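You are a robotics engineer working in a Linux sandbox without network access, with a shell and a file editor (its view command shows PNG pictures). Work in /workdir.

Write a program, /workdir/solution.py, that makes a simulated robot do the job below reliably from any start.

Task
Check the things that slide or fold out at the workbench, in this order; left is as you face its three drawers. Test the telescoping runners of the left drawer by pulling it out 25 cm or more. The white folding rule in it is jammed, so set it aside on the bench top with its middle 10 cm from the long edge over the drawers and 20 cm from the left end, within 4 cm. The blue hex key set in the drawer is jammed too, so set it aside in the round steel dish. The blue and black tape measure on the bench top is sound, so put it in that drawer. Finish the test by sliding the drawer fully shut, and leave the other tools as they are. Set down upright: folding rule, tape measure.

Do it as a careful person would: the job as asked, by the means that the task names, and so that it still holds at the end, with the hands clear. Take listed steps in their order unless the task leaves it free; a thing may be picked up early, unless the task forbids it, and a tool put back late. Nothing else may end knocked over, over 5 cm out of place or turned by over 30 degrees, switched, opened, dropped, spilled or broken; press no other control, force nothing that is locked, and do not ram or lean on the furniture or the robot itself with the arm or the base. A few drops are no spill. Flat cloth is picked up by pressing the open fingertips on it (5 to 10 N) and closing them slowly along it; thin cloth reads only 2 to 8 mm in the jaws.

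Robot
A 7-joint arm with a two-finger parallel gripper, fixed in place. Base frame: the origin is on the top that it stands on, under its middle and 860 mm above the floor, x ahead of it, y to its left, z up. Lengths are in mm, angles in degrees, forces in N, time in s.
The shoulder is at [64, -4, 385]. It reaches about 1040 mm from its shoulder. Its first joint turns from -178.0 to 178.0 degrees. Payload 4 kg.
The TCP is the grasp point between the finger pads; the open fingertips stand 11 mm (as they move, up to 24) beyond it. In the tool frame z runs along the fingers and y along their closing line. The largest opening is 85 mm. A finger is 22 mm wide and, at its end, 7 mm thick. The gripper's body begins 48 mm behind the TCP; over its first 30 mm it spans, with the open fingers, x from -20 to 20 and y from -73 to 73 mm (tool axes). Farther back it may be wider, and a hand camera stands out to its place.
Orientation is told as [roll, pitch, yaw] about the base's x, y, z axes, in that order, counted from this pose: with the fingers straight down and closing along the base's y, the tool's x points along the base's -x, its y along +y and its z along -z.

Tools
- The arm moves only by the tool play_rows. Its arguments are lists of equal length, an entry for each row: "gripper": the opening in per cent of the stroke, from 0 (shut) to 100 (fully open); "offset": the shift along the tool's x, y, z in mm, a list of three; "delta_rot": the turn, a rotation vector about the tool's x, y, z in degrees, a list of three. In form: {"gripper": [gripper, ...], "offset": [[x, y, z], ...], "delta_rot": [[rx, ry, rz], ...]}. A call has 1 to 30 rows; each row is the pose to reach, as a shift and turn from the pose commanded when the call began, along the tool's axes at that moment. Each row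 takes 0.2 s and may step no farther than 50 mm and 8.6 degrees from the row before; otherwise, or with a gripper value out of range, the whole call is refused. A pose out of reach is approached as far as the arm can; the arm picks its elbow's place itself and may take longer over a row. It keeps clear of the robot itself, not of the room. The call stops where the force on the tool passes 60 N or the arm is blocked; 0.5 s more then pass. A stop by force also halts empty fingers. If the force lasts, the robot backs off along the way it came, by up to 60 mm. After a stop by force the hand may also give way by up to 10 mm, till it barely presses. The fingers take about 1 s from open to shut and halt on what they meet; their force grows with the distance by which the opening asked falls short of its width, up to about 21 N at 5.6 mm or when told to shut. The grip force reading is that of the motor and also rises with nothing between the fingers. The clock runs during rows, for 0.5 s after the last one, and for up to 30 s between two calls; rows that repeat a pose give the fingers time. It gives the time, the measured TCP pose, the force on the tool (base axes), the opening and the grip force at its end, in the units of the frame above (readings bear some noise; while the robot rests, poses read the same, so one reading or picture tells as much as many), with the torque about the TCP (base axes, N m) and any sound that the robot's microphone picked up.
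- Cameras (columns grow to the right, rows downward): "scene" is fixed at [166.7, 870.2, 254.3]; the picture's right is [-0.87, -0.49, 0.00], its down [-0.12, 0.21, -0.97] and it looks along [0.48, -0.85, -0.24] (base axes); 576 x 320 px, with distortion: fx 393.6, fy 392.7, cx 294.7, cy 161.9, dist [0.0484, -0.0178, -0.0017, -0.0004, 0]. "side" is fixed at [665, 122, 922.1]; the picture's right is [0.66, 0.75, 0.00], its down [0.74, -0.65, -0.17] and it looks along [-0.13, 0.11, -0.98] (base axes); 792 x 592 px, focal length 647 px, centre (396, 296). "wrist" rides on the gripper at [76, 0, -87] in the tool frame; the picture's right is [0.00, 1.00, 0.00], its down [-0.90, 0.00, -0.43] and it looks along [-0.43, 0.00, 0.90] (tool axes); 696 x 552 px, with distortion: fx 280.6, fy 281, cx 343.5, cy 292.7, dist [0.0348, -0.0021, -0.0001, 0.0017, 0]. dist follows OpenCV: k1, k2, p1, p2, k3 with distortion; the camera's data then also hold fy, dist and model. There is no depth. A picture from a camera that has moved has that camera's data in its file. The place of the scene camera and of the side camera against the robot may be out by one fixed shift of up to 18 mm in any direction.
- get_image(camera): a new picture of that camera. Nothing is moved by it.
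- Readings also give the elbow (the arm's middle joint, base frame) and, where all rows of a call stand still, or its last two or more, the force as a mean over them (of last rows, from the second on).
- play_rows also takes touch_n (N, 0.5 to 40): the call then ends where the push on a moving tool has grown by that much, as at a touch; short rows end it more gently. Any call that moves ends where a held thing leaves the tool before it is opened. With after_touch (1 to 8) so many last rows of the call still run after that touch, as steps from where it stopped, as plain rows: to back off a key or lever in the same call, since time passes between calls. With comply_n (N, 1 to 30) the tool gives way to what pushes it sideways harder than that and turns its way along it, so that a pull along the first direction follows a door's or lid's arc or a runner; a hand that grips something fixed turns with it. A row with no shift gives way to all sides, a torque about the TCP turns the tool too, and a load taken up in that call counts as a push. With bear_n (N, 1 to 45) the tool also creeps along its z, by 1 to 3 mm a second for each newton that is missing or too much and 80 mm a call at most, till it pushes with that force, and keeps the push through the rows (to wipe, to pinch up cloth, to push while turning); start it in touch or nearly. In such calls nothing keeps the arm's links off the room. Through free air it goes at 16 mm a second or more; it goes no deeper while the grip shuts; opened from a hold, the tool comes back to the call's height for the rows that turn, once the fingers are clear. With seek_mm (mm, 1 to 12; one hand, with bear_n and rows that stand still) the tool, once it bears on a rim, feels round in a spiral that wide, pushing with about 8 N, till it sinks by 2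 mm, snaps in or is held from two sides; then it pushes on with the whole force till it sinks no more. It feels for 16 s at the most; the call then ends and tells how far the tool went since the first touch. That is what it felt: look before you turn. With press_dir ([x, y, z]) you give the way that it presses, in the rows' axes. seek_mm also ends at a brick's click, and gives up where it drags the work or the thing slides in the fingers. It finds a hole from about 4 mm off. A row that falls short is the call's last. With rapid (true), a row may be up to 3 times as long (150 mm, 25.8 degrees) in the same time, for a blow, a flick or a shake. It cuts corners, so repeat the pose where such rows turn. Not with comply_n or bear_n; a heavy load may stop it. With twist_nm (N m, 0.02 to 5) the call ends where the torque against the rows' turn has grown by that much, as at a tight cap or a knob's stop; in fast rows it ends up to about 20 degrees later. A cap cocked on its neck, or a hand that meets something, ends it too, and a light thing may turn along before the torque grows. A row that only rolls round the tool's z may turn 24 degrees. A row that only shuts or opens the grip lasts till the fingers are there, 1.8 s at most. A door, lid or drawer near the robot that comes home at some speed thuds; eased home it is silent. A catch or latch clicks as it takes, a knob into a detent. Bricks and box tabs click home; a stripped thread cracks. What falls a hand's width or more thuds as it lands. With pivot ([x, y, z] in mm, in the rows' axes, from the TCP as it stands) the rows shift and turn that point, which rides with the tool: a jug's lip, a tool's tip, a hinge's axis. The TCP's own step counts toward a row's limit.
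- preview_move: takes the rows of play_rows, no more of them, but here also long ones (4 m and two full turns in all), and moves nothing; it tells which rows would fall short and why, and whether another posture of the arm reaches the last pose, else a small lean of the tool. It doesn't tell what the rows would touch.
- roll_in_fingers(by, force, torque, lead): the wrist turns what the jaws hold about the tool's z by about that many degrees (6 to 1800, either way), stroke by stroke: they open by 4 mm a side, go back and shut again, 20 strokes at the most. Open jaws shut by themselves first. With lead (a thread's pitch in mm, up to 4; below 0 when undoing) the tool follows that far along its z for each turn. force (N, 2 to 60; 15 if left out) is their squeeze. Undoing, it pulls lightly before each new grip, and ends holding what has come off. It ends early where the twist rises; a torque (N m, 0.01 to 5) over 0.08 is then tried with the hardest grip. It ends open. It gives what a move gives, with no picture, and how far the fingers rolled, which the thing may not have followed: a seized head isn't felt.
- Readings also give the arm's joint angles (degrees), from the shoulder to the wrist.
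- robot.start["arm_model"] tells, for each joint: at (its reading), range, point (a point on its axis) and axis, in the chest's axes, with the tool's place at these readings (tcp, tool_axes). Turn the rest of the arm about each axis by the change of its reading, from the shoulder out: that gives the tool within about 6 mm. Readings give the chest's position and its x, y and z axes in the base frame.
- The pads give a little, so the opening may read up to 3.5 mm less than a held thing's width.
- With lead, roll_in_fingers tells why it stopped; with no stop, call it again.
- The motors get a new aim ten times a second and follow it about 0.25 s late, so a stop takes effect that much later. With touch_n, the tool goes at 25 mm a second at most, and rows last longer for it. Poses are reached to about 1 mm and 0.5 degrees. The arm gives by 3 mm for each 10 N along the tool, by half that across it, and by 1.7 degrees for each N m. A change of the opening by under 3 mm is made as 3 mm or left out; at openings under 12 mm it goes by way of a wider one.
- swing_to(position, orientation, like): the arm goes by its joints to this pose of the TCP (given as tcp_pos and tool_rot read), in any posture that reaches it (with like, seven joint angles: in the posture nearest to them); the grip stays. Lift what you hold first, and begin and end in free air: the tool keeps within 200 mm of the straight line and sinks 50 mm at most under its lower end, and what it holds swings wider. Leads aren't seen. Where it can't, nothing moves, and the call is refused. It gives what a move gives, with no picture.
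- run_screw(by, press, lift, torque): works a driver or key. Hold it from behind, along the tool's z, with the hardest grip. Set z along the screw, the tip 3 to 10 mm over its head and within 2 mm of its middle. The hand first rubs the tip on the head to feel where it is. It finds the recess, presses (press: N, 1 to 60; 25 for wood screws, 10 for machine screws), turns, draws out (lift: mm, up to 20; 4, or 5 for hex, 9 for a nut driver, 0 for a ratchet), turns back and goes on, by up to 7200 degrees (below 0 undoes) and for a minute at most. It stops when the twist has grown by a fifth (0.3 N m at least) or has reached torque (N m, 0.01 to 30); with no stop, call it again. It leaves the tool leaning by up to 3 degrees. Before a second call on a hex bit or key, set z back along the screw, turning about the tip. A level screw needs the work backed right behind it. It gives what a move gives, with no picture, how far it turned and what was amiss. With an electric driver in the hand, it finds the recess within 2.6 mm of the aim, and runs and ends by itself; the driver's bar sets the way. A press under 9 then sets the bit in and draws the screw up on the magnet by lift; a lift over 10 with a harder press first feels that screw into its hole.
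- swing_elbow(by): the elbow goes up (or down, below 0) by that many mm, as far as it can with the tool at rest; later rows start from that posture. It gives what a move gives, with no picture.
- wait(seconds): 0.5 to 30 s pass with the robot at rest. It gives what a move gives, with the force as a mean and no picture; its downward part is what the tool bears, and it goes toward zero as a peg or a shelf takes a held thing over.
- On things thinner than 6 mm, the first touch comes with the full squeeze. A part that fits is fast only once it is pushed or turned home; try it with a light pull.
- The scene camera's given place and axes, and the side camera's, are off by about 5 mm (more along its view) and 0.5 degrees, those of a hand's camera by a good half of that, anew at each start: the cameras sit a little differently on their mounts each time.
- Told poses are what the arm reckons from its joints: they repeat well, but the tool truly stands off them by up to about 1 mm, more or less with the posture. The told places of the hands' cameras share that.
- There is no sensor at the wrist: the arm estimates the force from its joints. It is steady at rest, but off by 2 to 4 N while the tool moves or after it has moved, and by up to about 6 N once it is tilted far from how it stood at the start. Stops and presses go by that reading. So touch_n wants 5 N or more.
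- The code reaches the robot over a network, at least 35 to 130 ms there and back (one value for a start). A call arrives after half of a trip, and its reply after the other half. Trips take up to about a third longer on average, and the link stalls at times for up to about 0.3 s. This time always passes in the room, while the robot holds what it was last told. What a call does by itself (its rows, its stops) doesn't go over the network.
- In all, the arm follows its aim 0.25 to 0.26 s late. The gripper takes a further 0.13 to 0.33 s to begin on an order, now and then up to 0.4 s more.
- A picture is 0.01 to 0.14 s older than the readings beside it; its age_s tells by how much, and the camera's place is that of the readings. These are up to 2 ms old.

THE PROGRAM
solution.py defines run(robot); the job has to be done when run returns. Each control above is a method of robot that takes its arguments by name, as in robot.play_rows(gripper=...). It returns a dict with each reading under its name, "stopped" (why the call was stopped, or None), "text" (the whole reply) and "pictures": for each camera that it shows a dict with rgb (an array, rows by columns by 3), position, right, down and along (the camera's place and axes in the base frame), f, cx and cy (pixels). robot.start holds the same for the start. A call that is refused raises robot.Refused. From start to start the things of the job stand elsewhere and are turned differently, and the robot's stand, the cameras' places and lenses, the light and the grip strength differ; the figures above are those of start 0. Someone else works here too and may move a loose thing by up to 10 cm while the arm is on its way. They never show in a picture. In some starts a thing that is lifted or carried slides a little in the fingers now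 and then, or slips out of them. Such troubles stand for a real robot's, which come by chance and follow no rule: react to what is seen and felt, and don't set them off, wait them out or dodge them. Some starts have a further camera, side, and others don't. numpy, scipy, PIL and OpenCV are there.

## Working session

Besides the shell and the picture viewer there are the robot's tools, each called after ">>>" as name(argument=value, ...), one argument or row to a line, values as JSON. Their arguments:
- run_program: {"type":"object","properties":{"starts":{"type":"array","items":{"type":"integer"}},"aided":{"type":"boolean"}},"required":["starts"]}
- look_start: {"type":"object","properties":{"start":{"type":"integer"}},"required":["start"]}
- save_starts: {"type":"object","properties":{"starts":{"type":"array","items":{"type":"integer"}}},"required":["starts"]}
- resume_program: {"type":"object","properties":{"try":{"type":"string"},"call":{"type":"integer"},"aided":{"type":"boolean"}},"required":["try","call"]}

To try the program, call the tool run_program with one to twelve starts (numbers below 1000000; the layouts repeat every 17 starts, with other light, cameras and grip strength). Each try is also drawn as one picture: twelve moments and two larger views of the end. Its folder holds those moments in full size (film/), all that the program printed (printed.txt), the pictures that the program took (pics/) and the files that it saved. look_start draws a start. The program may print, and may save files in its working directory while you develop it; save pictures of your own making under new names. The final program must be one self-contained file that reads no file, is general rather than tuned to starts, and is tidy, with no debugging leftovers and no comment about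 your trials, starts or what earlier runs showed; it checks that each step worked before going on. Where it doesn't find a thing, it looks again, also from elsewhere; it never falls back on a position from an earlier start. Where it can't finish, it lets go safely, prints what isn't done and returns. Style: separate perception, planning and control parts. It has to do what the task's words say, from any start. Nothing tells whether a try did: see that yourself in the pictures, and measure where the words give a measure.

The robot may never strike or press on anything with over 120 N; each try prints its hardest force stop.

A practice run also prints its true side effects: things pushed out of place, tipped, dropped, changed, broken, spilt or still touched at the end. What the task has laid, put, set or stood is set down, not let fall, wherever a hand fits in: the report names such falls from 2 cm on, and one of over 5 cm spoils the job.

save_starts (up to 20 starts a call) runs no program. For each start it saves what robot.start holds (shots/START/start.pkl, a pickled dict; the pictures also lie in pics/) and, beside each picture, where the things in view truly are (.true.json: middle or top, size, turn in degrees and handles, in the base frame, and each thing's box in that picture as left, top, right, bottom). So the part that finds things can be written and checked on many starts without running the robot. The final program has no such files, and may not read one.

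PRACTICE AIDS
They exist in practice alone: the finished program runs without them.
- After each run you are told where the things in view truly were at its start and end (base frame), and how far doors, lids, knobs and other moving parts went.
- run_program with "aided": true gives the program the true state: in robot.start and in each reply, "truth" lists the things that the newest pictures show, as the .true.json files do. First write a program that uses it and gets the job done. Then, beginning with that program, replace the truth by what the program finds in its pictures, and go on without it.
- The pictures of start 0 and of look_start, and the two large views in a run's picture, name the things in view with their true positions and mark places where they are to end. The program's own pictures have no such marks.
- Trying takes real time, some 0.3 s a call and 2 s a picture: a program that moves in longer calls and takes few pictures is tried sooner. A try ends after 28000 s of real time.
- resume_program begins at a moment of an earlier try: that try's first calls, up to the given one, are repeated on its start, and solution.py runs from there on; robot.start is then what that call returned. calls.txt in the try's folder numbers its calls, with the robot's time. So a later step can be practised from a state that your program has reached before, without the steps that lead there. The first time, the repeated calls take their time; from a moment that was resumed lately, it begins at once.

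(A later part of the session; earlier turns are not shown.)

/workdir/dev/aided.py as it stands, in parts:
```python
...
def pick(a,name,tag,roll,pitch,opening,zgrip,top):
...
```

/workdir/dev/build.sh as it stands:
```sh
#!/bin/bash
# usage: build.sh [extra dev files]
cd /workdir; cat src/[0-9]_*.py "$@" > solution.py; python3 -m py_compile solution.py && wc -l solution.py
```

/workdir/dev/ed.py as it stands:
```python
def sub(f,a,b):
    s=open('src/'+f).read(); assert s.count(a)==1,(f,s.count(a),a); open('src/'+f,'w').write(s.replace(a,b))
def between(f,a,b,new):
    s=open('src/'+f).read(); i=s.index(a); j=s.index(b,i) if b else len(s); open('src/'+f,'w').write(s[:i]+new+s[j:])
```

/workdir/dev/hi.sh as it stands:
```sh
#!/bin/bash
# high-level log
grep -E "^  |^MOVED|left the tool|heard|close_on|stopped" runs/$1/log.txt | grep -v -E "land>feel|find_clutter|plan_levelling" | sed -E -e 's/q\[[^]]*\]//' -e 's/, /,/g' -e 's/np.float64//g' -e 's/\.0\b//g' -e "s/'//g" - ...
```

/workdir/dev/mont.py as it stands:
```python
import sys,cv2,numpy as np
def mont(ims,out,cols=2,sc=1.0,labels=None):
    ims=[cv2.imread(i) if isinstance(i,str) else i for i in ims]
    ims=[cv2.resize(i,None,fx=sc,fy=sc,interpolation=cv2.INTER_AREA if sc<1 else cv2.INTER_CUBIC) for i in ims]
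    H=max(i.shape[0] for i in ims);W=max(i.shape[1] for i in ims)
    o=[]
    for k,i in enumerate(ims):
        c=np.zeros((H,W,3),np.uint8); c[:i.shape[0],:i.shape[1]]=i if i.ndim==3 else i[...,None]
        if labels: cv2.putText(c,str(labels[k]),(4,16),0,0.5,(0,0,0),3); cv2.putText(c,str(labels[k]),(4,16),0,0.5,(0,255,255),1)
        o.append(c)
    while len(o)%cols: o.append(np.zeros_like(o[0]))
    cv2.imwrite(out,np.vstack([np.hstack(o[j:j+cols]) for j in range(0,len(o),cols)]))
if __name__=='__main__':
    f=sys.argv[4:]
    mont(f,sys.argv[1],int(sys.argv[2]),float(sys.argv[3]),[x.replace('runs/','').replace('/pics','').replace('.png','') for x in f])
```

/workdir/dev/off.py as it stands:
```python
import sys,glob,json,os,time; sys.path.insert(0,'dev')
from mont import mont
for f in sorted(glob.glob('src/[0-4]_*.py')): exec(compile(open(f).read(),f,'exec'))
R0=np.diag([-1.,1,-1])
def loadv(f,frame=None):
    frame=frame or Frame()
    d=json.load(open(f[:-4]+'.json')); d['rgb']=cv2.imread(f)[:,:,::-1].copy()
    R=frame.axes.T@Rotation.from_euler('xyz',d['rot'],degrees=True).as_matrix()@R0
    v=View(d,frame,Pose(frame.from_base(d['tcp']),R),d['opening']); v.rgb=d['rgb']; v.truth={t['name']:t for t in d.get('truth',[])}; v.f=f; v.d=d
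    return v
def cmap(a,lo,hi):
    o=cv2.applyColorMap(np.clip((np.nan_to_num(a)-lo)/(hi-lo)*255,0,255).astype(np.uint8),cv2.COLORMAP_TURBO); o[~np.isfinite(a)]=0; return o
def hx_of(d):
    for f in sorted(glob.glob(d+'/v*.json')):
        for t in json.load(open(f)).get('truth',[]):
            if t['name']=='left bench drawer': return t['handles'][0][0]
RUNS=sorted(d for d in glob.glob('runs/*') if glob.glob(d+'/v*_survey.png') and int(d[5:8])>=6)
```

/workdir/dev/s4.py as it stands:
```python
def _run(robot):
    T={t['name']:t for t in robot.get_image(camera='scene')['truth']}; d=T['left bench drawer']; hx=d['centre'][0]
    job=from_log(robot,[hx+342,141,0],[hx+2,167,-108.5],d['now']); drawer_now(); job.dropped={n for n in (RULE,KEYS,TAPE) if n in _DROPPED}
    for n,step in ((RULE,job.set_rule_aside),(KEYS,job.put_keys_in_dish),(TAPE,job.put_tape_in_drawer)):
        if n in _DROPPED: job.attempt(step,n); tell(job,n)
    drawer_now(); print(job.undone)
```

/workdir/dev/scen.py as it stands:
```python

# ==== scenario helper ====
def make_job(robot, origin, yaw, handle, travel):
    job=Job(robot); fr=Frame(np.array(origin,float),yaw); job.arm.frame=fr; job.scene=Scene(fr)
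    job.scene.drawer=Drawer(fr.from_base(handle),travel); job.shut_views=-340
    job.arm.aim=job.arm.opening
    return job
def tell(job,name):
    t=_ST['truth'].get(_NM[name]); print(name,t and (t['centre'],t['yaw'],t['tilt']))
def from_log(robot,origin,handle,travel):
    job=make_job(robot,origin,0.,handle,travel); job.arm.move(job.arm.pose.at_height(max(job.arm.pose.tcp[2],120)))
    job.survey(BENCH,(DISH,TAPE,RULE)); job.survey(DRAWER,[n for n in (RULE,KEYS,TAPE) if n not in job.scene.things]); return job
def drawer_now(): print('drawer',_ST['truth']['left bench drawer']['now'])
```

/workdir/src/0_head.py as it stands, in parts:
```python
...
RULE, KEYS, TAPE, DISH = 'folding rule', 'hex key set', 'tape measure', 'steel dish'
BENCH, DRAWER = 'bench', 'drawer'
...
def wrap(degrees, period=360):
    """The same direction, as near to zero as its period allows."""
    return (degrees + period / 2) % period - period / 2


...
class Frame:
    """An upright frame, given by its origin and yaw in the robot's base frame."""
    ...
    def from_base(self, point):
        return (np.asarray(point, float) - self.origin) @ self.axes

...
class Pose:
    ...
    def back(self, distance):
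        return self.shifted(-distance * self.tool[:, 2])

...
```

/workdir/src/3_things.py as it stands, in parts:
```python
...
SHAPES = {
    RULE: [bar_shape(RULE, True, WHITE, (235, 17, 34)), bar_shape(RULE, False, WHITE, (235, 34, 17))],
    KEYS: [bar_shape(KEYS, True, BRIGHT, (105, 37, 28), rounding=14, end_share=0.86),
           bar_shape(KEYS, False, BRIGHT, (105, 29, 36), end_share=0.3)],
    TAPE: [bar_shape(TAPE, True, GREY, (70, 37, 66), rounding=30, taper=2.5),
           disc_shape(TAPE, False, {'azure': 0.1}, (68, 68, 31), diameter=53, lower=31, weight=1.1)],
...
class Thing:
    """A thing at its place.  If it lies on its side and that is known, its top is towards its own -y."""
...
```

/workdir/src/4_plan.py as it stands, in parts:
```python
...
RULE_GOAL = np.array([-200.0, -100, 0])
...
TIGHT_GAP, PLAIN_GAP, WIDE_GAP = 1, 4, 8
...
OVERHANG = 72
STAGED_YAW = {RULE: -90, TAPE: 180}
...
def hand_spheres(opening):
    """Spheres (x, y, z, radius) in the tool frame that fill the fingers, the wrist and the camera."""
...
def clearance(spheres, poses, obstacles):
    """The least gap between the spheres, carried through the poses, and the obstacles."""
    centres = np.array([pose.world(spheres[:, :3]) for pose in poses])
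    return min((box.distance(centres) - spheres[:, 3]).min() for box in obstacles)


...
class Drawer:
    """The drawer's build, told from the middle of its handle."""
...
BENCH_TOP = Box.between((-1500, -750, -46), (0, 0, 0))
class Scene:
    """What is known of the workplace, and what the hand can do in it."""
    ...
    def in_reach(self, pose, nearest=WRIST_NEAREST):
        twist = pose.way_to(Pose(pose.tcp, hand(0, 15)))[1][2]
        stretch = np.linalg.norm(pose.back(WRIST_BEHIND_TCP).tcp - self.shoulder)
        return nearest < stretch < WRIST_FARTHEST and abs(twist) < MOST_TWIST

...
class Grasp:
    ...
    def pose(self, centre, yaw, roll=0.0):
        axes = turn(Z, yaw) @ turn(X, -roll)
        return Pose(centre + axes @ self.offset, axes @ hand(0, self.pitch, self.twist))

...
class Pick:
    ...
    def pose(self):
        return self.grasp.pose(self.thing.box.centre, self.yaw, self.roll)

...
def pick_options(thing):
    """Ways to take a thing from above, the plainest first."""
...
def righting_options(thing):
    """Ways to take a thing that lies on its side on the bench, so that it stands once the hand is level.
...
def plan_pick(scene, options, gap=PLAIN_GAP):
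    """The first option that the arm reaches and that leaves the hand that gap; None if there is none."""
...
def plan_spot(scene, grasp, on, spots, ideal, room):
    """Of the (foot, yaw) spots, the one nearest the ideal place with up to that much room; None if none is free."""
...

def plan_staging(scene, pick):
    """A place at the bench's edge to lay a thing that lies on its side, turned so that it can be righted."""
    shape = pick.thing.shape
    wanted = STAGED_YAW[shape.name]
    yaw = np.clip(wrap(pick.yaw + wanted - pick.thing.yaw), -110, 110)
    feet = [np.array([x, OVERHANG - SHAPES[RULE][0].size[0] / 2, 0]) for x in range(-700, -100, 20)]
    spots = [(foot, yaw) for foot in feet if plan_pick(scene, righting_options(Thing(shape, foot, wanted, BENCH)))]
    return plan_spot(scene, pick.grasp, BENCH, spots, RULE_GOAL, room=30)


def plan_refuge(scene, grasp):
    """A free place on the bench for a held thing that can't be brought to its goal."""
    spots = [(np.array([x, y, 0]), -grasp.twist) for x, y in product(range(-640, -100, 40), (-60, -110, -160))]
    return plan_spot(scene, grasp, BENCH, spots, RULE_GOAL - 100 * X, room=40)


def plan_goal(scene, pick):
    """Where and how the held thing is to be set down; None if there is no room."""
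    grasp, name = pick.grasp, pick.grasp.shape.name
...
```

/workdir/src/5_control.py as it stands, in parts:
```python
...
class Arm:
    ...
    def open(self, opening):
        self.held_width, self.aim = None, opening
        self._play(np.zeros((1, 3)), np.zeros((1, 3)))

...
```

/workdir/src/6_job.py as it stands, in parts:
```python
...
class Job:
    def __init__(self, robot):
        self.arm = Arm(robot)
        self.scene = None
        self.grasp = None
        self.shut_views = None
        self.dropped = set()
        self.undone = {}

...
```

```bash
cd /workdir && dev/hi.sh 035_start60 61 | cut -c1-150 | head -50
```

```text
  tape_yaw -179.6365271522518
  plan_pick {gap: (6,),roll: 0,yaw: 0,pitch: 15,off: [0,0,10],op: 85}
  tape measure on bench up=False [641,-108,16] yaw 0 score 0.97 true ([641,-109,16],-179,90) ERR 1
310.6 close_on>open [643,-107.9,26.1] [0,15,-179.8] F[-0.5,-0.2,-0.3] op 66.8   
  plan_goal ([-580,-46,0],(0))
315.8 _inj_move>move [520.1,-9,100.4] [0.4,15.1,-179.7] F[0.8,0.5,-0.8] op 34.4  stopped in row 8: the held thing left the tool; the command
  tape measure on bench up=False [572,-61,16] yaw 0 score 0.63 true ([556,-48,58],177,90) ERR 21
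  tape measure on bench up=False [564,-49,16] yaw 0 score 0.65 true ([556,-48,58],177,90) ERR 8
  tape_yaw -180
  plan_pick None
  plan_drag None
  plan_pick None
  folding rule on bench up=True [774,39,17] yaw 0 score 0.96 true ([773,39,17],-180,0) ERR 1
  steel dish on bench up=True [521,-2,21] yaw 0 score 0.98 true ([520,0,21],180,0) ERR 3
  hex key set on steel dish up=True [520,-1,28] yaw 0 score 0.81 true ([520,1,28],-179,0) ERR 2
  tape measure on bench up=False [562,-53,16] yaw 0 score 0.65 true ([556,-48,58],177,90) ERR 8
  tape_yaw -45.92776472145573
  plan_pick None
  plan_drag ([0.26,0,-0.97],[0.7,-0.7,0.2],[32,-32,0])
MOVED hex key set [520,1,28] -> [532,-12,45] -175 28
MOVED steel parts dish [520,0,21] -> [530,-11,38] -176 28
MOVED tape measure [556,-48,58] -> [570,-52,49] 180 72
MOVED hex key set [536,-16,41] -> [521,-2,28] -176 0
MOVED steel parts dish [530,-10,38] -> [519,0,21] 180 0
MOVED tape measure [574,-56,46] -> [600,-76,34] 139 91
  tape measure on bench up=True [604,-72,33] yaw -79 score 0.71 true ([600,-76,34],139,91) ERR 6
  tape measure on bench up=True [586,-63,33] yaw 12 score 0.67 true ([600,-76,34],139,91) ERR 20
  plan_pick {gap: (4,),roll: -35,yaw: 12,pitch: 5,off: [0,0,10],op: (65)}
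  tape measure on bench up=True [602,-81,33] yaw 16 score 0.70 true ([600,-76,34],139,91) ERR 5
  tape measure on bench up=False [610,-81,16] yaw 0 score 0.70 true ([600,-76,34],139,91) ERR 11
  tape measure on bench up=False [610,-81,16] yaw 0 score 0.75 true ([600,-76,34],139,91) ERR 11
  tape_yaw 52.05098158601112
  plan_pick {gap: (6,),roll: 0,yaw: -38,pitch: 15,off: [0,0,10],op: 85}
  tape measure NONE true ([600,-76,34],139,91)
  tape measure on bench up=False [610,-81,16] yaw 0 score 0.74 true ([600,-76,34],139,91) ERR 11
  tape_yaw 52.44703534527912
  plan_pick {gap: (8,),roll: 0,yaw: -38,pitch: 15,off: [0,0,10],op: 85}
  tape measure on bench up=True [611,-85,33] yaw 60 score 0.70 true ([600,-76,34],139,91) ERR 14
  tape measure on bench up=False [610,-81,16] yaw 0 score 0.76 true ([600,-76,34],139,91) ERR 11
  tape measure on bench up=False [609,-82,16] yaw 0 score 0.75 true ([600,-76,34],139,91) ERR 11
  tape_yaw 51.7262628309995
  plan_pick {gap: (8,),roll: 0,yaw: -38,pitch: 15,off: [0,0,10],op: 85}
  tape measure NONE true ([600,-76,34],139,91)
  tape measure on bench up=False [609,-82,16] yaw 0 score 0.74 true ([600,-76,34],139,91) ERR 11
  tape_yaw 52.17501249312852
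  plan_pick {gap: (8,),roll: 0,yaw: -38,pitch: 15,off: [0,0,10],op: 85}
  tape measure on bench up=True [611,-86,33] yaw 62 score 0.68 true ([600,-76,34],139,91) ERR 15
  tape measure on bench up=False [610,-81,16] yaw 0 score 0.77 true ([600,-76,34],139,91) ERR 11
  tape measure on bench up=False [610,-81,16] yaw 0 score 0.74 true ([600,-76,34],139,91) ERR 11
  tape_yaw 51.852083684390664
```

```bash
cd /workdir && dev/hi.sh 035_start62 12 | cut -c1-150 | grep -v "steel dish on\|hex key" | head -56
```

```text
75.4 close_on>open [692,342.7,-125] [-4.5,14.7,178.8] F[-1.5,0.1,1] op 16.6   
  plan_goal ([-200,-100,0],0)
82.4 _inj_move>open [692.2,336.2,84.1] [-8.7,15.2,179.7] F[-1.6,1.2,0.3] op 30.3   [heard: thud]
  INJECT folding rule f=0 tilt 9
  folding rule on drawer up=False [692,349,-149] yaw 2 score 0.97 true ([690,350,-152],-178,90) ERR 2
  folding rule on drawer up=False [691,349,-149] yaw 2 score 0.98 true ([690,350,-152],-178,90) ERR 2
  plan_pick {gap: (4,),roll: -6,yaw: 2,pitch: 15,off: [0,0,25],op: (62)}
  folding rule on drawer up=False [689,348,-149] yaw 2 score 0.87 true ([690,350,-152],-178,90) ERR 2
108.8 close_on>open [691.2,345.1,-124.5] [-6.5,14.9,-179.7] F[-1.9,0.7,1.9] op 34.4   
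  plan_goal ([-240,-46,0],(-90.00000000000001))
  folding rule on bench up=False [736,92,8] yaw 90 score 0.96 true ([734,93,9],90,90) ERR 3
  print_contrast 0.0023
  print_contrast 0.019
  plan_pick {gap: (4,),roll: 0,yaw: 90,pitch: 15,off: [0,0,23],op: (62)}
  folding rule on bench up=False [736,96,8] yaw 90 score 0.95 true ([734,93,9],90,90) ERR 4
150.9 close_on>open [735.4,91.4,31.5] [-0.1,14.9,-90] F[-0.4,0.1,0.2] op 34   
  plan_goal ([-240,-46,0],(-90))
  folding rule on bench up=False [737,89,8] yaw -90 score 0.95 true ([734,90,9],-90,90) ERR 3
  print_contrast 0.0164
  print_contrast 0.002
  plan_pick {gap: (4,),roll: -90,yaw: -90,pitch: 45,off: [-86,0,14],op: 45}
MOVED folding rule [734,90,9] -> [750,37,9] -90 90
MOVED folding rule [750,37,9] -> [757,17,9] -90 90
197.1 close_on>open [723.2,175.1,8.2] [-90.1,0,45.6] F[0.4,0.7,2.6] op 0   
  folding rule on bench up=False [760,15,8] yaw -90 score 0.95 true ([757,17,9],-90,90) ERR 4
  folding rule on bench up=False [760,15,8] yaw -90 score 0.95 true ([757,17,9],-90,90) ERR 4
  print_contrast 0.0169
  print_contrast 0.0021
  plan_pick {gap: (6,),roll: 0,yaw: 90,pitch: 15,off: [0,0,23],op: (62)}
  folding rule on bench up=False [759,20,8] yaw -90 score 0.94 true ([757,17,9],-90,90) ERR 4
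241.6 close_on>open [759.9,15.6,31.9] [-0.1,15,-89.4] F[-1,1,1] op 34   
  plan_goal ([-240,-46,0],(90))
  folding rule on bench up=False [738,93,8] yaw -90 score 0.95 true ([734,95,9],-90,90) ERR 4
  print_contrast 0.0177
  print_contrast 0.0021
  plan_pick {gap: (6,),roll: -90,yaw: -90,pitch: 45,off: [-82,0,14],op: 45}
283.4 close_on>open [723,174.5,8.6] [-90.1,-0.1,45.6] F[0.8,1.5,3.8] op 16.6   
  plan_goal ([-200,-100,0],0)
  folding rule on bench up=True [776,37,17] yaw -0 score 0.94 true ([772,38,17],0,0) ERR 4
  plan_pick {gap: (4,),roll: 0,yaw: 2,pitch: 5,off: [0,0,17],op: (65)}
324.1 close_on>open [502.4,333.7,-127.1] [-0.1,4.9,-178] F[-1.1,0.6,1.2] op 35.9   
  plan_goal ([-449,-137,14],0)
332.4 _inj_move>open [502.6,333.7,120.5] [-11.3,5,-177.9] F[-1,1.5,-0.6] op 50.3   [heard: thud]
  plan_pick {gap: (4,),roll: 0,yaw: 4,pitch: 5,off: [0,0,17],op: (65)}
361.2 close_on>open [501.1,329.4,-127.1] [-0.1,5.1,-175.8] F[-0.1,-0.8,0.1] op 35.9   
  plan_goal ([-449,-138,14],0)
  tape measure on bench up=True [683,-81,33] yaw 0 score 0.93 true ([680,-80,33],180,1) ERR 3
  plan_pick {gap: (4,),roll: 0,yaw: 0,pitch: 15,off: [0,0,9],op: (65)}
  tape measure on bench up=True [682,-81,33] yaw -1 score 0.88 true ([680,-80,33],180,1) ERR 3
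402.3 close_on>open [682.9,-80.6,41.4] [0.2,15.1,-179.7] F[-0.3,2,1.7] op 31.8   
  plan_goal ([-413,145,-158],(0))
MOVED folding rule [772,38,17] -> [774,54,17] -9 0
  INJECT tape measure f=0.1 tilt 23
  tape measure on bench up=False [658,14,16] yaw 0 score 0.94 true ([657,15,16],157,90) ERR 2
  tape measure on bench up=False [661,14,16] yaw 0 score 0.78 true ([657,15,16],157,90) ERR 5
  tape_yaw 159.37521084294565
```

```bash
cd /workdir && cat > dev/land.py <<'E'
import glob,re,sys
seen=set()
for f in sorted(glob.glob('runs/*/log.txt')):
    L=open(f).read().split('\n')
    if any('resum' in l for l in L[:1]): continue
    for i,l in enumerate(L):
        if 'left the tool' in l or 'INJECT' in l:
            nxt=next((x for x in L[i:] if 'find_thing' in x and 'steel dish on bench' not in x and 'true (' in x),'')
            m=re.search(r'find_thing (\w+).*true \(\[(.*?)\], (.*?), (.*?)\)',nxt)
            if not m: continue
            w=re.search(r'\[(.*?)\]',l)
            if 'INJECT' in l and 'all' not in sys.argv: 
                if m[1]=='tape': print('   inj',f[5:-8],m[2].replace('.0',''),m[4],end=';')
                continue
            print('\n',f[5:-8],m[1],l.split(' ')[0],l.split(' ')[1][-18:],'at',w[1],'->',m[2].replace('.0',''),'tilt',m[4],end='')
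E
python3 dev/land.py
```

```text
 009_start30 folding 81.8 e>bring>carry>move at 694.0, 338.2, -6.8 -> 698, 321, -152 tilt 90
 018_start21 folding 75.1 rry>_inj_move>move at 690.7, 330.9, 35.0 -> 692, 335, -144 tilt 0   inj 018_start21 586, 120, -145 90;   inj 018_start22 601, 254, -128 1;
 018_start25 folding 115.7 rry>_inj_move>move at 714.1, 52.4, 122.2 -> 733, 48, 9 tilt 90   inj 018_start25 531, 343, -145 90;   inj 018_start28 560, 368, -145 90;   inj 018_start31 530, 255, -145 90;   inj 018_start32 542, 210, -145 90;
 026_start21 tape 254.2 travel>follow>move at 580.2, 204.7, 52.3 -> 587, 194, -145 tilt 90
 027_start34 hex 166.5 low>_inj_move>move at 502.1, 330.9, -20.4 -> 503, 329, -147 tilt 0   inj 027_start34 638, -17, 33 1;
 027_start35 hex 169.0 low>_inj_move>move at 501.2, 334.2, -35.0 -> 504, 334, -147 tilt 0   inj 027_start35 694, -11, 33 1;   inj 027_start36 599, -60, 33 1;   inj 027_start37 594, 302, -128 1;   inj 027_start48 544, 308, -128 1;   inj 027_start54 578, 281, -145 90;
 034_start71 folding 83.4 travel>follow>move at 765.0, 242.1, 68.3 -> 758, 275, -144 tilt 0
 034_start71 hex 201.4 travel>follow>move at 550.9, 336.3, 55.6 -> 550, 339, -147 tilt 0
 034_start71 hex 230.6 travel>follow>move at 562.2, 158.5, 104.9 -> 555, 192, -147 tilt 0
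 035_start60 tape 282.1 low>_inj_move>move at 672.2, -57.2, 111.5 -> 699, -32, 16 tilt 90
 035_start60 tape 315.8 low>_inj_move>move at 520.1, -9.0, 100.4 -> 556, -48, 58 tilt 90
 035_start61 folding 122.5 low>_inj_move>move at 774.0, 36.6, 67.7 -> 772, 60, 9 tilt 90
 035_start61 folding 169.8 set_down>land>feel at 733.8, 90.5, 47.7 -> 743, 91, 9 tilt 90   inj 035_start61 605, 249, -128 1;   inj 035_start62 657, 15, 16 90;   inj 035_start70 605, 319, -145 90;   inj 035_start82 603, -60, 16 90;
 035_start88 hex 150.1 low>_inj_move>move at 548.6, 336.2, 46.2 -> 550, 338, -147 tilt 0   inj 035_start88 727, -89, 33 1;
 035_start88 tape 246.9 low>_inj_move>move at 724.7, -87.4, 116.8 -> 728, -89, 33 tilt 1
```

```bash
cd /workdir && python3 - <<'E'
import sys; sys.path.insert(0,'dev')
from ed import *
between('4_plan.py',"def plan_staging","def plan_refuge",'''def plan_staging(scene, pick):
    """A place to lay a thing that lies on its side, turned so that it can be righted.

    The rule has to jut out over the bench's edge.  The tape measure is carried no farther than need be.
    """
    thing, spots = pick.thing, []
    if thing.shape.name == RULE:
        ideal, ys, askews = RULE_GOAL, (OVERHANG - thing.shape.size[0] / 2,), (0,)
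    else:
        ideal, ys, askews = thing.foot * [1, 1, 0], (-55, -110, -165, -220), (0, 20, -20)
    for x, y, askew in product(range(-700, -100, 20), ys, askews):
        staged = replace(thing, foot=np.array([x, y, 0]), yaw=STAGED_YAW[thing.shape.name] + askew, on=BENCH)
        if plan_pick(scene, righting_options(staged), WIDE_GAP):
            spots.append((staged.foot, np.clip(wrap(pick.yaw + staged.yaw - thing.yaw), -110, 110)))
    return plan_spot(scene, pick.grasp, BENCH, spots, ideal, room=30)


''')
E
cat > dev/t26.py <<'E'
exec(open('dev/off.py').read())
for hx in (580,630,680):
  fr=Frame(np.array([hx+340.,140,0]),0.)
  for foot,on in (((-330,-250,0),BENCH),((-270,-170,0),BENCH),((-330,-50,0),BENCH),((-410,130,-160),DRAWER)):
    sc=Scene(fr); sc.drawer=Drawer(fr.from_base([hx,167,-108.5]),300)
    sc.things[DISH]=Thing(SHAPES[DISH][0],np.array([-450.,-140,0]),0,BENCH); sc.things[RULE]=Thing(SHAPES[RULE][0],RULE_GOAL,0,BENCH)
    out=[]
    for yaw in (0,90,180):
        t=Thing(SHAPES[TAPE][1],np.array(foot,float),yaw,on); sc.things[TAPE]=t
        p=plan_pick(sc,righting_options(t)+pick_options(t)); del sc.things[TAPE]
        if p is None: out.append(None); continue
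        if p.rights: out.append('direct'); continue
        t0=time.time(); s=plan_staging(sc,p); out.append(s and (s.foot[:2].tolist(),round(float(wrap(s.yaw-p.yaw+yaw))),round(float(s.yaw)),round(time.time()-t0,1)))
    print(hx,foot,out)
  sc=Scene(fr); sc.drawer=Drawer(fr.from_base([hx,167,-108.5]),300); sc.things[DISH]=Thing(SHAPES[DISH][0],np.array([-450.,-140,0]),0,BENCH); sc.things[TAPE]=Thing(SHAPES[TAPE][0],np.array([-290.,-220,0]),0,BENCH)
  t=Thing(SHAPES[RULE][1],np.array([-280,200,-160.]),0,DRAWER); p=plan_pick(sc,pick_options(t)); s=plan_staging(sc,p); print('rule',s and s.foot)
E
python3 dev/t26.py
```

```text
580 (-330, -250, 0) [([-320, -55], -160, -70, 0.5), None, None]
580 (-270, -170, 0) [([-320, -55], -160, -70, 0.5), None, None]
580 (-330, -50, 0) [([-320, -55], -160, -70, 0.4), None, 'direct']
580 (-410, 130, -160) [([-580, -55], -160, -70, 0.4), None, None]
rule [-200.   -45.5    0. ]
630 (-330, -250, 0) [([-320, -55], -160, -70, 0.4), ([-580, -55], -180, 0, 0.4), ([-580, -55], -180, 0, 0.4)]
630 (-270, -170, 0) [([-320, -55], -160, -70, 0.4), ([-580, -55], -180, 0, 0.4), ([-580, -55], -180, 0, 0.4)]
630 (-330, -50, 0) [([-320, -55], -160, -70, 0.4), ([-580, -55], -180, 0, 0.4), ([-320, -55], -160, -70, 0.4)]
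630 (-410, 130, -160) [([-580, -55], -160, -70, 0.5), ([-580, -55], -180, 0, 0.4), ([-580, -55], -180, 0, 0.4)]
rule [-240.   -45.5    0. ]
680 (-330, -250, 0) [([-320, -55], -160, -70, 0.4), ([-600, -220], -160, 20, 0.4), ([-600, -220], -160, 20, 0.4)]
680 (-270, -170, 0) [([-320, -55], -160, -70, 0.4), ([-580, -55], -180, 0, 0.3), ([-580, -55], -180, 0, 0.4)]
680 (-330, -50, 0) [([-320, -55], -160, -70, 0.4), ([-580, -55], -180, 0, 0.4), ([-320, -55], -160, -70, 0.4)]
680 (-410, 130, -160) [([-580, -55], -160, -70, 0.4), ([-580, -55], -180, 0, 0.4), ([-580, -55], -180, 0, 0.4)]
rule [-580.   -45.5    0. ]
```

```bash
cd /workdir && python3 - <<'E'
import sys; sys.path.insert(0,'dev')
from ed import *
sub('4_plan.py',"righting_options(staged), WIDE_GAP)","righting_options(staged))")
E
python3 dev/t26.py; cat > dev/t27.py <<'E'
exec(open('dev/off.py').read())
for hx in (580,630,680):
  fr=Frame(np.array([hx+340.,140,0]),0.)
  sc=Scene(fr); sc.drawer=Drawer(fr.from_base([hx,167,-108.5]),300)
  sc.things[DISH]=Thing(SHAPES[DISH][0],np.array([-450.,-140,0]),0,BENCH); sc.things[RULE]=Thing(SHAPES[RULE][0],RULE_GOAL,0,BENCH)
  print(hx)
  for y in (-55,-110,-165,-220):
    print(y,' '.join(''.join(c if plan_pick(sc,righting_options(Thing(SHAPES[TAPE][1],np.array([x,y,0.]),180+a,BENCH))) else '.' for a,c in ((-20,'l'),(0,'0'),(20,'r'))) for x in range(-700,-100,20)))
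E
python3 dev/t27.py
```

```text
580 (-330, -250, 0) [([-300, -220], -160, -70, 0.4), ([-300, -220], -160, 20, 0.5), ([-300, -220], -160, 20, 0.5)]
580 (-270, -170, 0) [([-280, -220], -160, -70, 0.5), ([-280, -220], -160, 20, 0.5), ([-280, -220], -160, 20, 0.5)]
580 (-330, -50, 0) [([-320, -55], -160, -70, 0.5), ([-300, -220], -160, 20, 0.4), 'direct']
580 (-410, 130, -160) [([-580, -55], -160, -70, 0.5), ([-300, -220], -160, 20, 0.5), ([-300, -220], -160, 20, 0.5)]
rule [-200.   -45.5    0. ]
630 (-330, -250, 0) [([-300, -220], -160, -70, 0.4), ([-300, -220], -160, 20, 0.4), ([-300, -220], -160, 20, 0.4)]
630 (-270, -170, 0) [([-280, -220], -160, -70, 0.4), ([-280, -220], -160, 20, 0.4), ([-280, -220], -160, 20, 0.5)]
630 (-330, -50, 0) [([-320, -55], -160, -70, 0.4), ([-300, -220], -160, 20, 0.4), ([-320, -55], -160, -70, 0.4)]
630 (-410, 130, -160) [([-580, -55], -160, -70, 0.5), ([-580, -55], -180, 0, 0.4), ([-580, -55], -180, 0, 0.4)]
rule [-240.   -45.5    0. ]
680 (-330, -250, 0) [([-300, -220], -160, -70, 0.4), ([-300, -220], -160, 20, 0.4), ([-300, -220], -160, 20, 0.4)]
680 (-270, -170, 0) [([-280, -220], -160, -70, 0.4), ([-280, -220], -160, 20, 0.4), ([-280, -220], -160, 20, 0.4)]
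680 (-330, -50, 0) [([-320, -55], -160, -70, 0.4), ([-300, -220], -160, 20, 0.4), ([-320, -55], -160, -70, 0.4)]
680 (-410, 130, -160) [([-580, -55], -160, -70, 0.4), ([-580, -55], -180, 0, 0.4), ([-580, -55], -180, 0, 0.4)]
rule [-300.   -45.5    0. ]
580
-55 l0r l0r l0r l0r l0r l0r l0r l0r .0r ..r ..r ..r .0. .0. ... ... ... .0. .0r .0r ..r ..r ..r ..r ..r ..r ..r ... ... ...
-110 l0r l0r l0r l0r l0r .0r .0r ... ... ... ... ... ... ... ... ... ... ... ... ... ... ... ... ... ... ... ... ... ... ...
-165 l0r l0r l0r l0r l0r ..r ..r ... ... ... ... ... ... ... ... ... ... ... ... ... ... ... ... ... ... ... ... ... ... ...
-220 l0r l0r l0r l0r l0r l0r ... ... ... ... ... ... ... ... ... ... ... ... ... ... ..r ..r ..r ..r ..r ..r ..r ..r ..r ..r
630
-55 l0r l0r l0r l0r l0r l0r l0r l0r .0r ..r ..r ..r .0. .0. ... ... ... ... ..r ..r ..r ..r ..r ..r ... ... ... ... ... ...
-110 l0r l0r l0r l0r l0r .0r .0r ... ... ... ... ... ... ... ... ... ... ... ... ... ... ... ... ... ... ... ... ... ... ...
-165 l0r l0r l0r l0r l0r ..r ..r ... ... ... ... ... ... ... ... ... ... ... ... ... ... ... ... ... ... ... ... ... ... ...
-220 l0r l0r l0r l0r l0r l0r ... ... ... ... ... ... ... ... ... ... ... ... ... ... ..r ..r ..r ..r ..r ..r ..r ..r ... ...
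680
-55 l0r l0r l0r l0r l0r l0r l0r l0r .0r ..r ..r ..r .0. .0. ... ... ... ... ..r ..r ..r ..r ... ... ... ... ... ... ... ...
-110 l0r l0r l0r l0r l0r .0r .0r ... ... ... ... ... ... ... ... ... ... ... ... ... ... ... ... ... ... ... ... ... ... ...
-165 l0r l0r l0r l0r l0r ..r ..r ... ... ... ... ... ... ... ... ... ... ... ... ... ... ... ... ... ... ... ... ... ... ...
-220 l0r l0r l0r l0r l0r l0r ... ... ... ... ... ... ... ... ... ... ... ... ... ... ..r ..r ..r ..r ..r ..r ... ... ... ...
```

```bash
cd /workdir && cat > dev/t28.py <<'E'
exec(open('dev/off.py').read())
hx=630; fr=Frame(np.array([hx+340.,140,0]),0.)
sc=Scene(fr); sc.drawer=Drawer(fr.from_base([hx,167,-108.5]),300)
sc.things[DISH]=Thing(SHAPES[DISH][0],np.array([-450.,-140,0]),0,BENCH); sc.things[RULE]=Thing(SHAPES[RULE][0],RULE_GOAL,0,BENCH)
for x,y,a in ((-300,-220,20),(-280,-220,20),(-280,-240,20),(-280,-260,20),(-280,-260,0),(-320,-55,20),(-580,-55,0)):
    for p in righting_options(Thing(SHAPES[TAPE][1],np.array([x,y,0.]),180+a,BENCH)):
        ap=[p.pose.back(d) for d in (0,15,30,50,75,100,140)]
        print(x,y,a,p.grasp.pitch,sc.in_reach(p.pose),sc.in_reach(ap[-1]),[round(clearance(hand_spheres(85.),ap,[b])) for b in (BENCH_TOP,sc.things[RULE].box,sc.things[DISH].box)])
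E
python3 dev/t28.py; cat dev/at.sh; dev/at.sh 035_start60 "left the tool"; grep -n "^[0-9]* 28[2-4]" runs/035_start60/calls.txt
```

```text
-300 -220 20 -25 True True [11, -5, -1]
-300 -220 20 -35 True True [10, 9, 8]
-280 -220 20 -25 True True [11, -6, 8]
-280 -220 20 -35 True True [10, 7, 19]
-280 -240 20 -25 True True [11, 2, 11]
-280 -240 20 -35 True True [10, 20, 26]
-280 -260 20 -25 True True [11, 11, 16]
-280 -260 20 -35 True True [10, 32, 31]
-280 -260 0 -25 True True [11, 5, 28]
-280 -260 0 -35 True True [10, 26, 37]
-320 -55 20 -25 True True [11, 42, 28]
-320 -55 20 -35 True True [10, 42, 26]
-580 -55 0 -25 True True [11, 201, 36]
-580 -55 0 -35 True True [10, 200, 35]
#!/bin/bash
# call number right after the first log line that matches: at.sh run pattern
t=$(grep -A3 -m1 -- "$2" runs/$1/log.txt | grep -E -m1 "^[0-9]" | cut -d' ' -f1); grep " $t s" runs/$1/calls.txt | head -1
182 282.1 s play_rows
182:182 282.1 s play_rows
183:183 283.7 s play_rows
184:184 284.8 s play_rows
```

```bash
cd /workdir && python3 - <<'E'
import sys; sys.path.insert(0,'dev')
from ed import *
sub('4_plan.py',"(-55, -110, -165, -220)","(-50, -110, -170, -230)")
sub('4_plan.py',"righting_options(staged))","righting_options(staged), WIDE_GAP)")
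E
python3 dev/t26.py; echo "_DROPPED=(TAPE,)" > dev/cfg2.py; sed -i 's/job.survey(BENCH,(DISH,TAPE,RULE))/job.arm.open(85.); job.survey(BENCH,(DISH,RULE,TAPE))/' dev/scen.py; dev/build.sh dev/hooks.py dev/scen.py dev/s4.py dev/cfg2.py
```

```text
580 (-330, -250, 0) [([-300, -230], -160, -70, 0.5), ([-300, -230], -180, 0, 0.5), ([-300, -230], -180, 0, 0.5)]
580 (-270, -170, 0) [([-280, -230], -160, -70, 0.5), ([-280, -230], -180, 0, 0.5), ([-280, -230], -180, 0, 0.5)]
580 (-330, -50, 0) [([-320, -50], -160, -70, 0.5), ([-340, -50], -180, 0, 0.5), 'direct']
580 (-410, 130, -160) [([-320, -50], -160, -70, 0.5), ([-340, -50], -180, 0, 0.5), ([-340, -50], -180, 0, 0.4)]
rule [-200.   -45.5    0. ]
630 (-330, -250, 0) [([-300, -230], -160, -70, 0.4), ([-300, -230], -180, 0, 0.4), ([-300, -230], -180, 0, 0.5)]
630 (-270, -170, 0) [([-280, -230], -160, -70, 0.4), ([-280, -230], -180, 0, 0.4), ([-280, -230], -180, 0, 0.4)]
630 (-330, -50, 0) [([-320, -50], -160, -70, 0.5), ([-300, -230], -180, 0, 0.4), ([-320, -50], -160, -70, 0.4)]
630 (-410, 130, -160) [([-320, -50], -160, -70, 0.4), ([-580, -50], -180, 0, 0.4), ([-580, -50], -180, 0, 0.4)]
rule [-240.   -45.5    0. ]
680 (-330, -250, 0) [([-300, -230], -160, -70, 0.4), ([-300, -230], -160, 20, 0.4), ([-300, -230], -160, 20, 0.4)]
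680 (-270, -170, 0) [([-280, -230], -160, -70, 0.4), ([-280, -230], -160, 20, 0.4), ([-280, -230], -160, 20, 0.4)]
680 (-330, -50, 0) [([-320, -50], -160, -70, 0.4), ([-300, -230], -160, 20, 0.4), ([-320, -50], -160, -70, 0.4)]
680 (-410, 130, -160) [([-320, -50], -160, -70, 0.4), ([-580, -50], -180, 0, 0.4), ([-580, -50], -180, 0, 0.4)]
rule [-580.   -45.5    0. ]
1440 solution.py
```

>>> resume_program(
  try="035_start60",
  call=183,
  aided=true,
)

```text
start 60: the program ran to its end; ended at 399 s after 86 calls; force stops 0; side effects: none; picture: runs/036_start60/film.png
truly, at the start (base frame, mm): left bench drawer middle [630.0, -66.0, -130.0], slid to 0.0 (shut 0.0, open 330.0); steel parts dish middle [520.0, 0.0, 21.0], turned 180.0 degrees; tape measure middle [680.0, -80.0, 33.0], turned 180.0 degrees
truly, at the end (base frame, mm): left bench drawer middle [630.0, 232.0, -130.0], slid to 298.8 (shut 0.0, open 330.0); folding rule middle [773.0, 39.0, 17.0], turned -180.0 degrees; hex key set middle [520.0, 1.0, 28.0], turned -180.0 degrees; steel parts dish middle [520.0, 0.0, 21.0], turned 180.0 degrees; tape measure middle [562.0, 280.0, -128.0], turned 180.0 degrees; left drawer of the workbench top [630.0, 244.0, -161.0], turned 180.0 degrees; pliers middle [721.0, 233.0, -153.0], turned 178.0 degrees
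truly, parts that move: left bench drawer slides from 0 (shut) to 330 (open) mm: 0 at the start, 0 to 298.8 on the way, 298.8 at the end; right screw slides from 0 (shut) to 28 (open) mm: 0 at the start, 0 to 0 on the way, 0 at the end; drill chuck turns from 0 (shut) to 360 (open) degrees: 0 at the start, 0 to 0 on the way, 0 at the end; drill trigger slides from 0 (shut) to 8 (open) mm: -0 at the start, -0 to -0 on the way, -0 at the end; left screw slides from 0 (shut) to 28 (open) mm: 0 at the start, 0 to 0 on the way, 0 at the end; middle bench drawer slides from 0 (shut) to 330 (open) mm: 0 at the start, 0 to 0 on the way, 0 at the end; right nail slides from 0 (shut) to 24 (open) mm: 0 at the start, 0 to 0 on the way, 0 at the end; left nail slides from 0 (shut) to 24 (open) mm: 0 at the start, 0 to 0 on the way, 0 at the end
drawer 298.7
tape measure ([562.0, 280.0, -128.0], 180.0, 1)
drawer 298.8
{}
slips 1 pics 16 ['MOVED tape measure [699.0, -32.0, 16.0] -> [671.0, -69.0, 16.0] -180.0 90', 'MOVED tape measure [667.0, -74.0, 16.0] -> [641.0, -109.0, 16.0] -179.0 90']
```

```bash
cd /workdir && python3 - <<'E'
import sys; sys.path.insert(0,'dev')
from ed import *
sub('4_plan.py',"ideal, ys, askews = RULE_GOAL, (OVERHANG - thing.shape.size[0] / 2,), (0,)","ideal, ys, askews, gap = RULE_GOAL, (OVERHANG - thing.shape.size[0] / 2,), (0,), PLAIN_GAP")
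sub('4_plan.py',"ideal, ys, askews = thing.foot * [1, 1, 0], (-50, -110, -170, -230), (0, 20, -20)","ideal, ys, askews, gap = thing.foot * [1, 1, 0], (-50, -110, -170, -230), (0, 20, -20), WIDE_GAP")
sub('4_plan.py',"righting_options(staged), WIDE_GAP)","righting_options(staged), gap)")
E
dev/hi.sh 036_start60 10 | cut -c1-150 | head -40
```

```text
MOVED tape measure [667,-74,16] -> [641,-109,16] -179 90
  tape measure on bench up=False [642,-107,16] yaw 0 score 0.93 true ([641,-109,16],-179,90) ERR 2
  tape measure on bench up=False [644,-106,16] yaw 0 score 0.92 true ([641,-109,16],-179,90) ERR 4
  tape_yaw -178.129024666345
  plan_pick {gap: (6,),roll: 0,yaw: 2,pitch: 15,off: [0,0,10],op: 85}
  tape measure on bench up=False [641,-108,16] yaw 0 score 0.97 true ([641,-109,16],-179,90) ERR 1
323.4 close_on>open [643.4,-106.1,25.9] [0.3,15.3,-178] F[-0.5,0.1,0.4] op 66.8   
  plan_goal ([-300,-230,0],(0))
  tape measure on bench up=False [672,-88,16] yaw 0 score 0.97 true ([669,-89,16],-180,90) ERR 3
  tape_yaw -179.3360569262668
  plan_pick {gap: (6,),roll: -90,yaw: -179,pitch: -35,off: [0,9,3],op: 85}
350.8 close_on>open [671.3,-85.2,25] [0.5,54.7,91.1] F[-0.6,-0.5,1.3] op 72   
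  plan_goal ([-392,200,-160],np.int64(-180))
361.3 follow>move [603.1,227.5,107.4] [0,-35.3,90.1] F[0.4,-0.6,-0.7] op 54  stopped in row 16: the held thing left the tool; the commanded 
  tape measure on drawer up=True [598,199,-128] yaw -6 score 0.94 true ([598,198,-128],171,1) ERR 1
  tape measure on drawer up=True [598,199,-128] yaw -9 score 0.96 true ([598,198,-128],171,1) ERR 1
  plan_pick {gap: (6,),roll: 9,yaw: -9,pitch: 25,off: [0,0,9],op: (65)}
  tape measure on drawer up=True [598,198,-128] yaw -7 score 0.96 true ([598,198,-128],171,1) ERR 1
381.6 close_on>open [597.3,201.2,-117.5] [9.6,24.7,175.1] F[-0.4,1.4,1.3] op 32.1   
  plan_goal ([-412,140,-160],(0))
  tape measure on drawer up=True [562,280,-128] yaw 1 score 0.95 true ([562,280,-128],180,1) ERR 0
```

```bash
cd /workdir && python3 - <<'E'
import sys; sys.path.insert(0,'dev')
from ed import *
s=open('src/6_job.py').read().replace('shut_views','handle_viewed_at'); open('src/6_job.py','w').write(s)
s=open('dev/scen.py').read().replace('shut_views','handle_viewed_at'); open('dev/scen.py','w').write(s)
E
dev/build.sh; awk 'length>120{print FILENAME": "FNR}' solution.py; python3 -m pyflakes solution.py 2>&1 | head; python3 - <<'E'
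import ast,re,collections
src=open('/workdir/solution.py').read(); t=ast.parse(src)
names=collections.Counter(re.findall(r'\b[A-Za-z_]\w*\b',src))
defs=set()
for n in ast.walk(t):
    if isinstance(n,(ast.FunctionDef,ast.ClassDef)): defs.add(n.name)
    elif isinstance(n,ast.Name) and isinstance(n.ctx,ast.Store): defs.add(n.id)
    elif isinstance(n,ast.Attribute) and isinstance(n.ctx,ast.Store): defs.add(n.attr)
    elif isinstance(n,ast.arg): defs.add(n.arg)
    elif isinstance(n,ast.alias): defs.add(n.asname or n.name)
print([d for d in defs if names[d]<2])
E
grep -nE "open\(|print\(|truth|start [0-9]|trial|TODO|debug" solution.py
```

```text
1360 solution.py
python3.13: No module named pyflakes
['run']
449:                trial = self._scores(self.sharp, pose + nudges * step, gap + slack)
450:                pose = pose + nudges[np.argmax(trial)] * step
452:            score = trial.max() * shape.weight * (self._blueness(foot, yaw) if shape.name in BLUE_THINGS else 1)
988:    def open(self, opening):
994:        self.open(0)
1175:        arm.open(opening)
1230:            arm.open(opening)
1256:        self.arm.open(self.grasp.opening)
1295:                self.arm.open(FULLY_OPEN / 2)
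1360:        print(f'Not done: {what} ({trouble}).')
```

```bash
cd /workdir && sed -i 's/\btrial\b/nudged/g' src/3_things.py && dev/build.sh && awk 'length>120{print FILENAME": "FNR}' solution.py; cp solution.py dev/final_v1.py
```

```text
1360 solution.py
```

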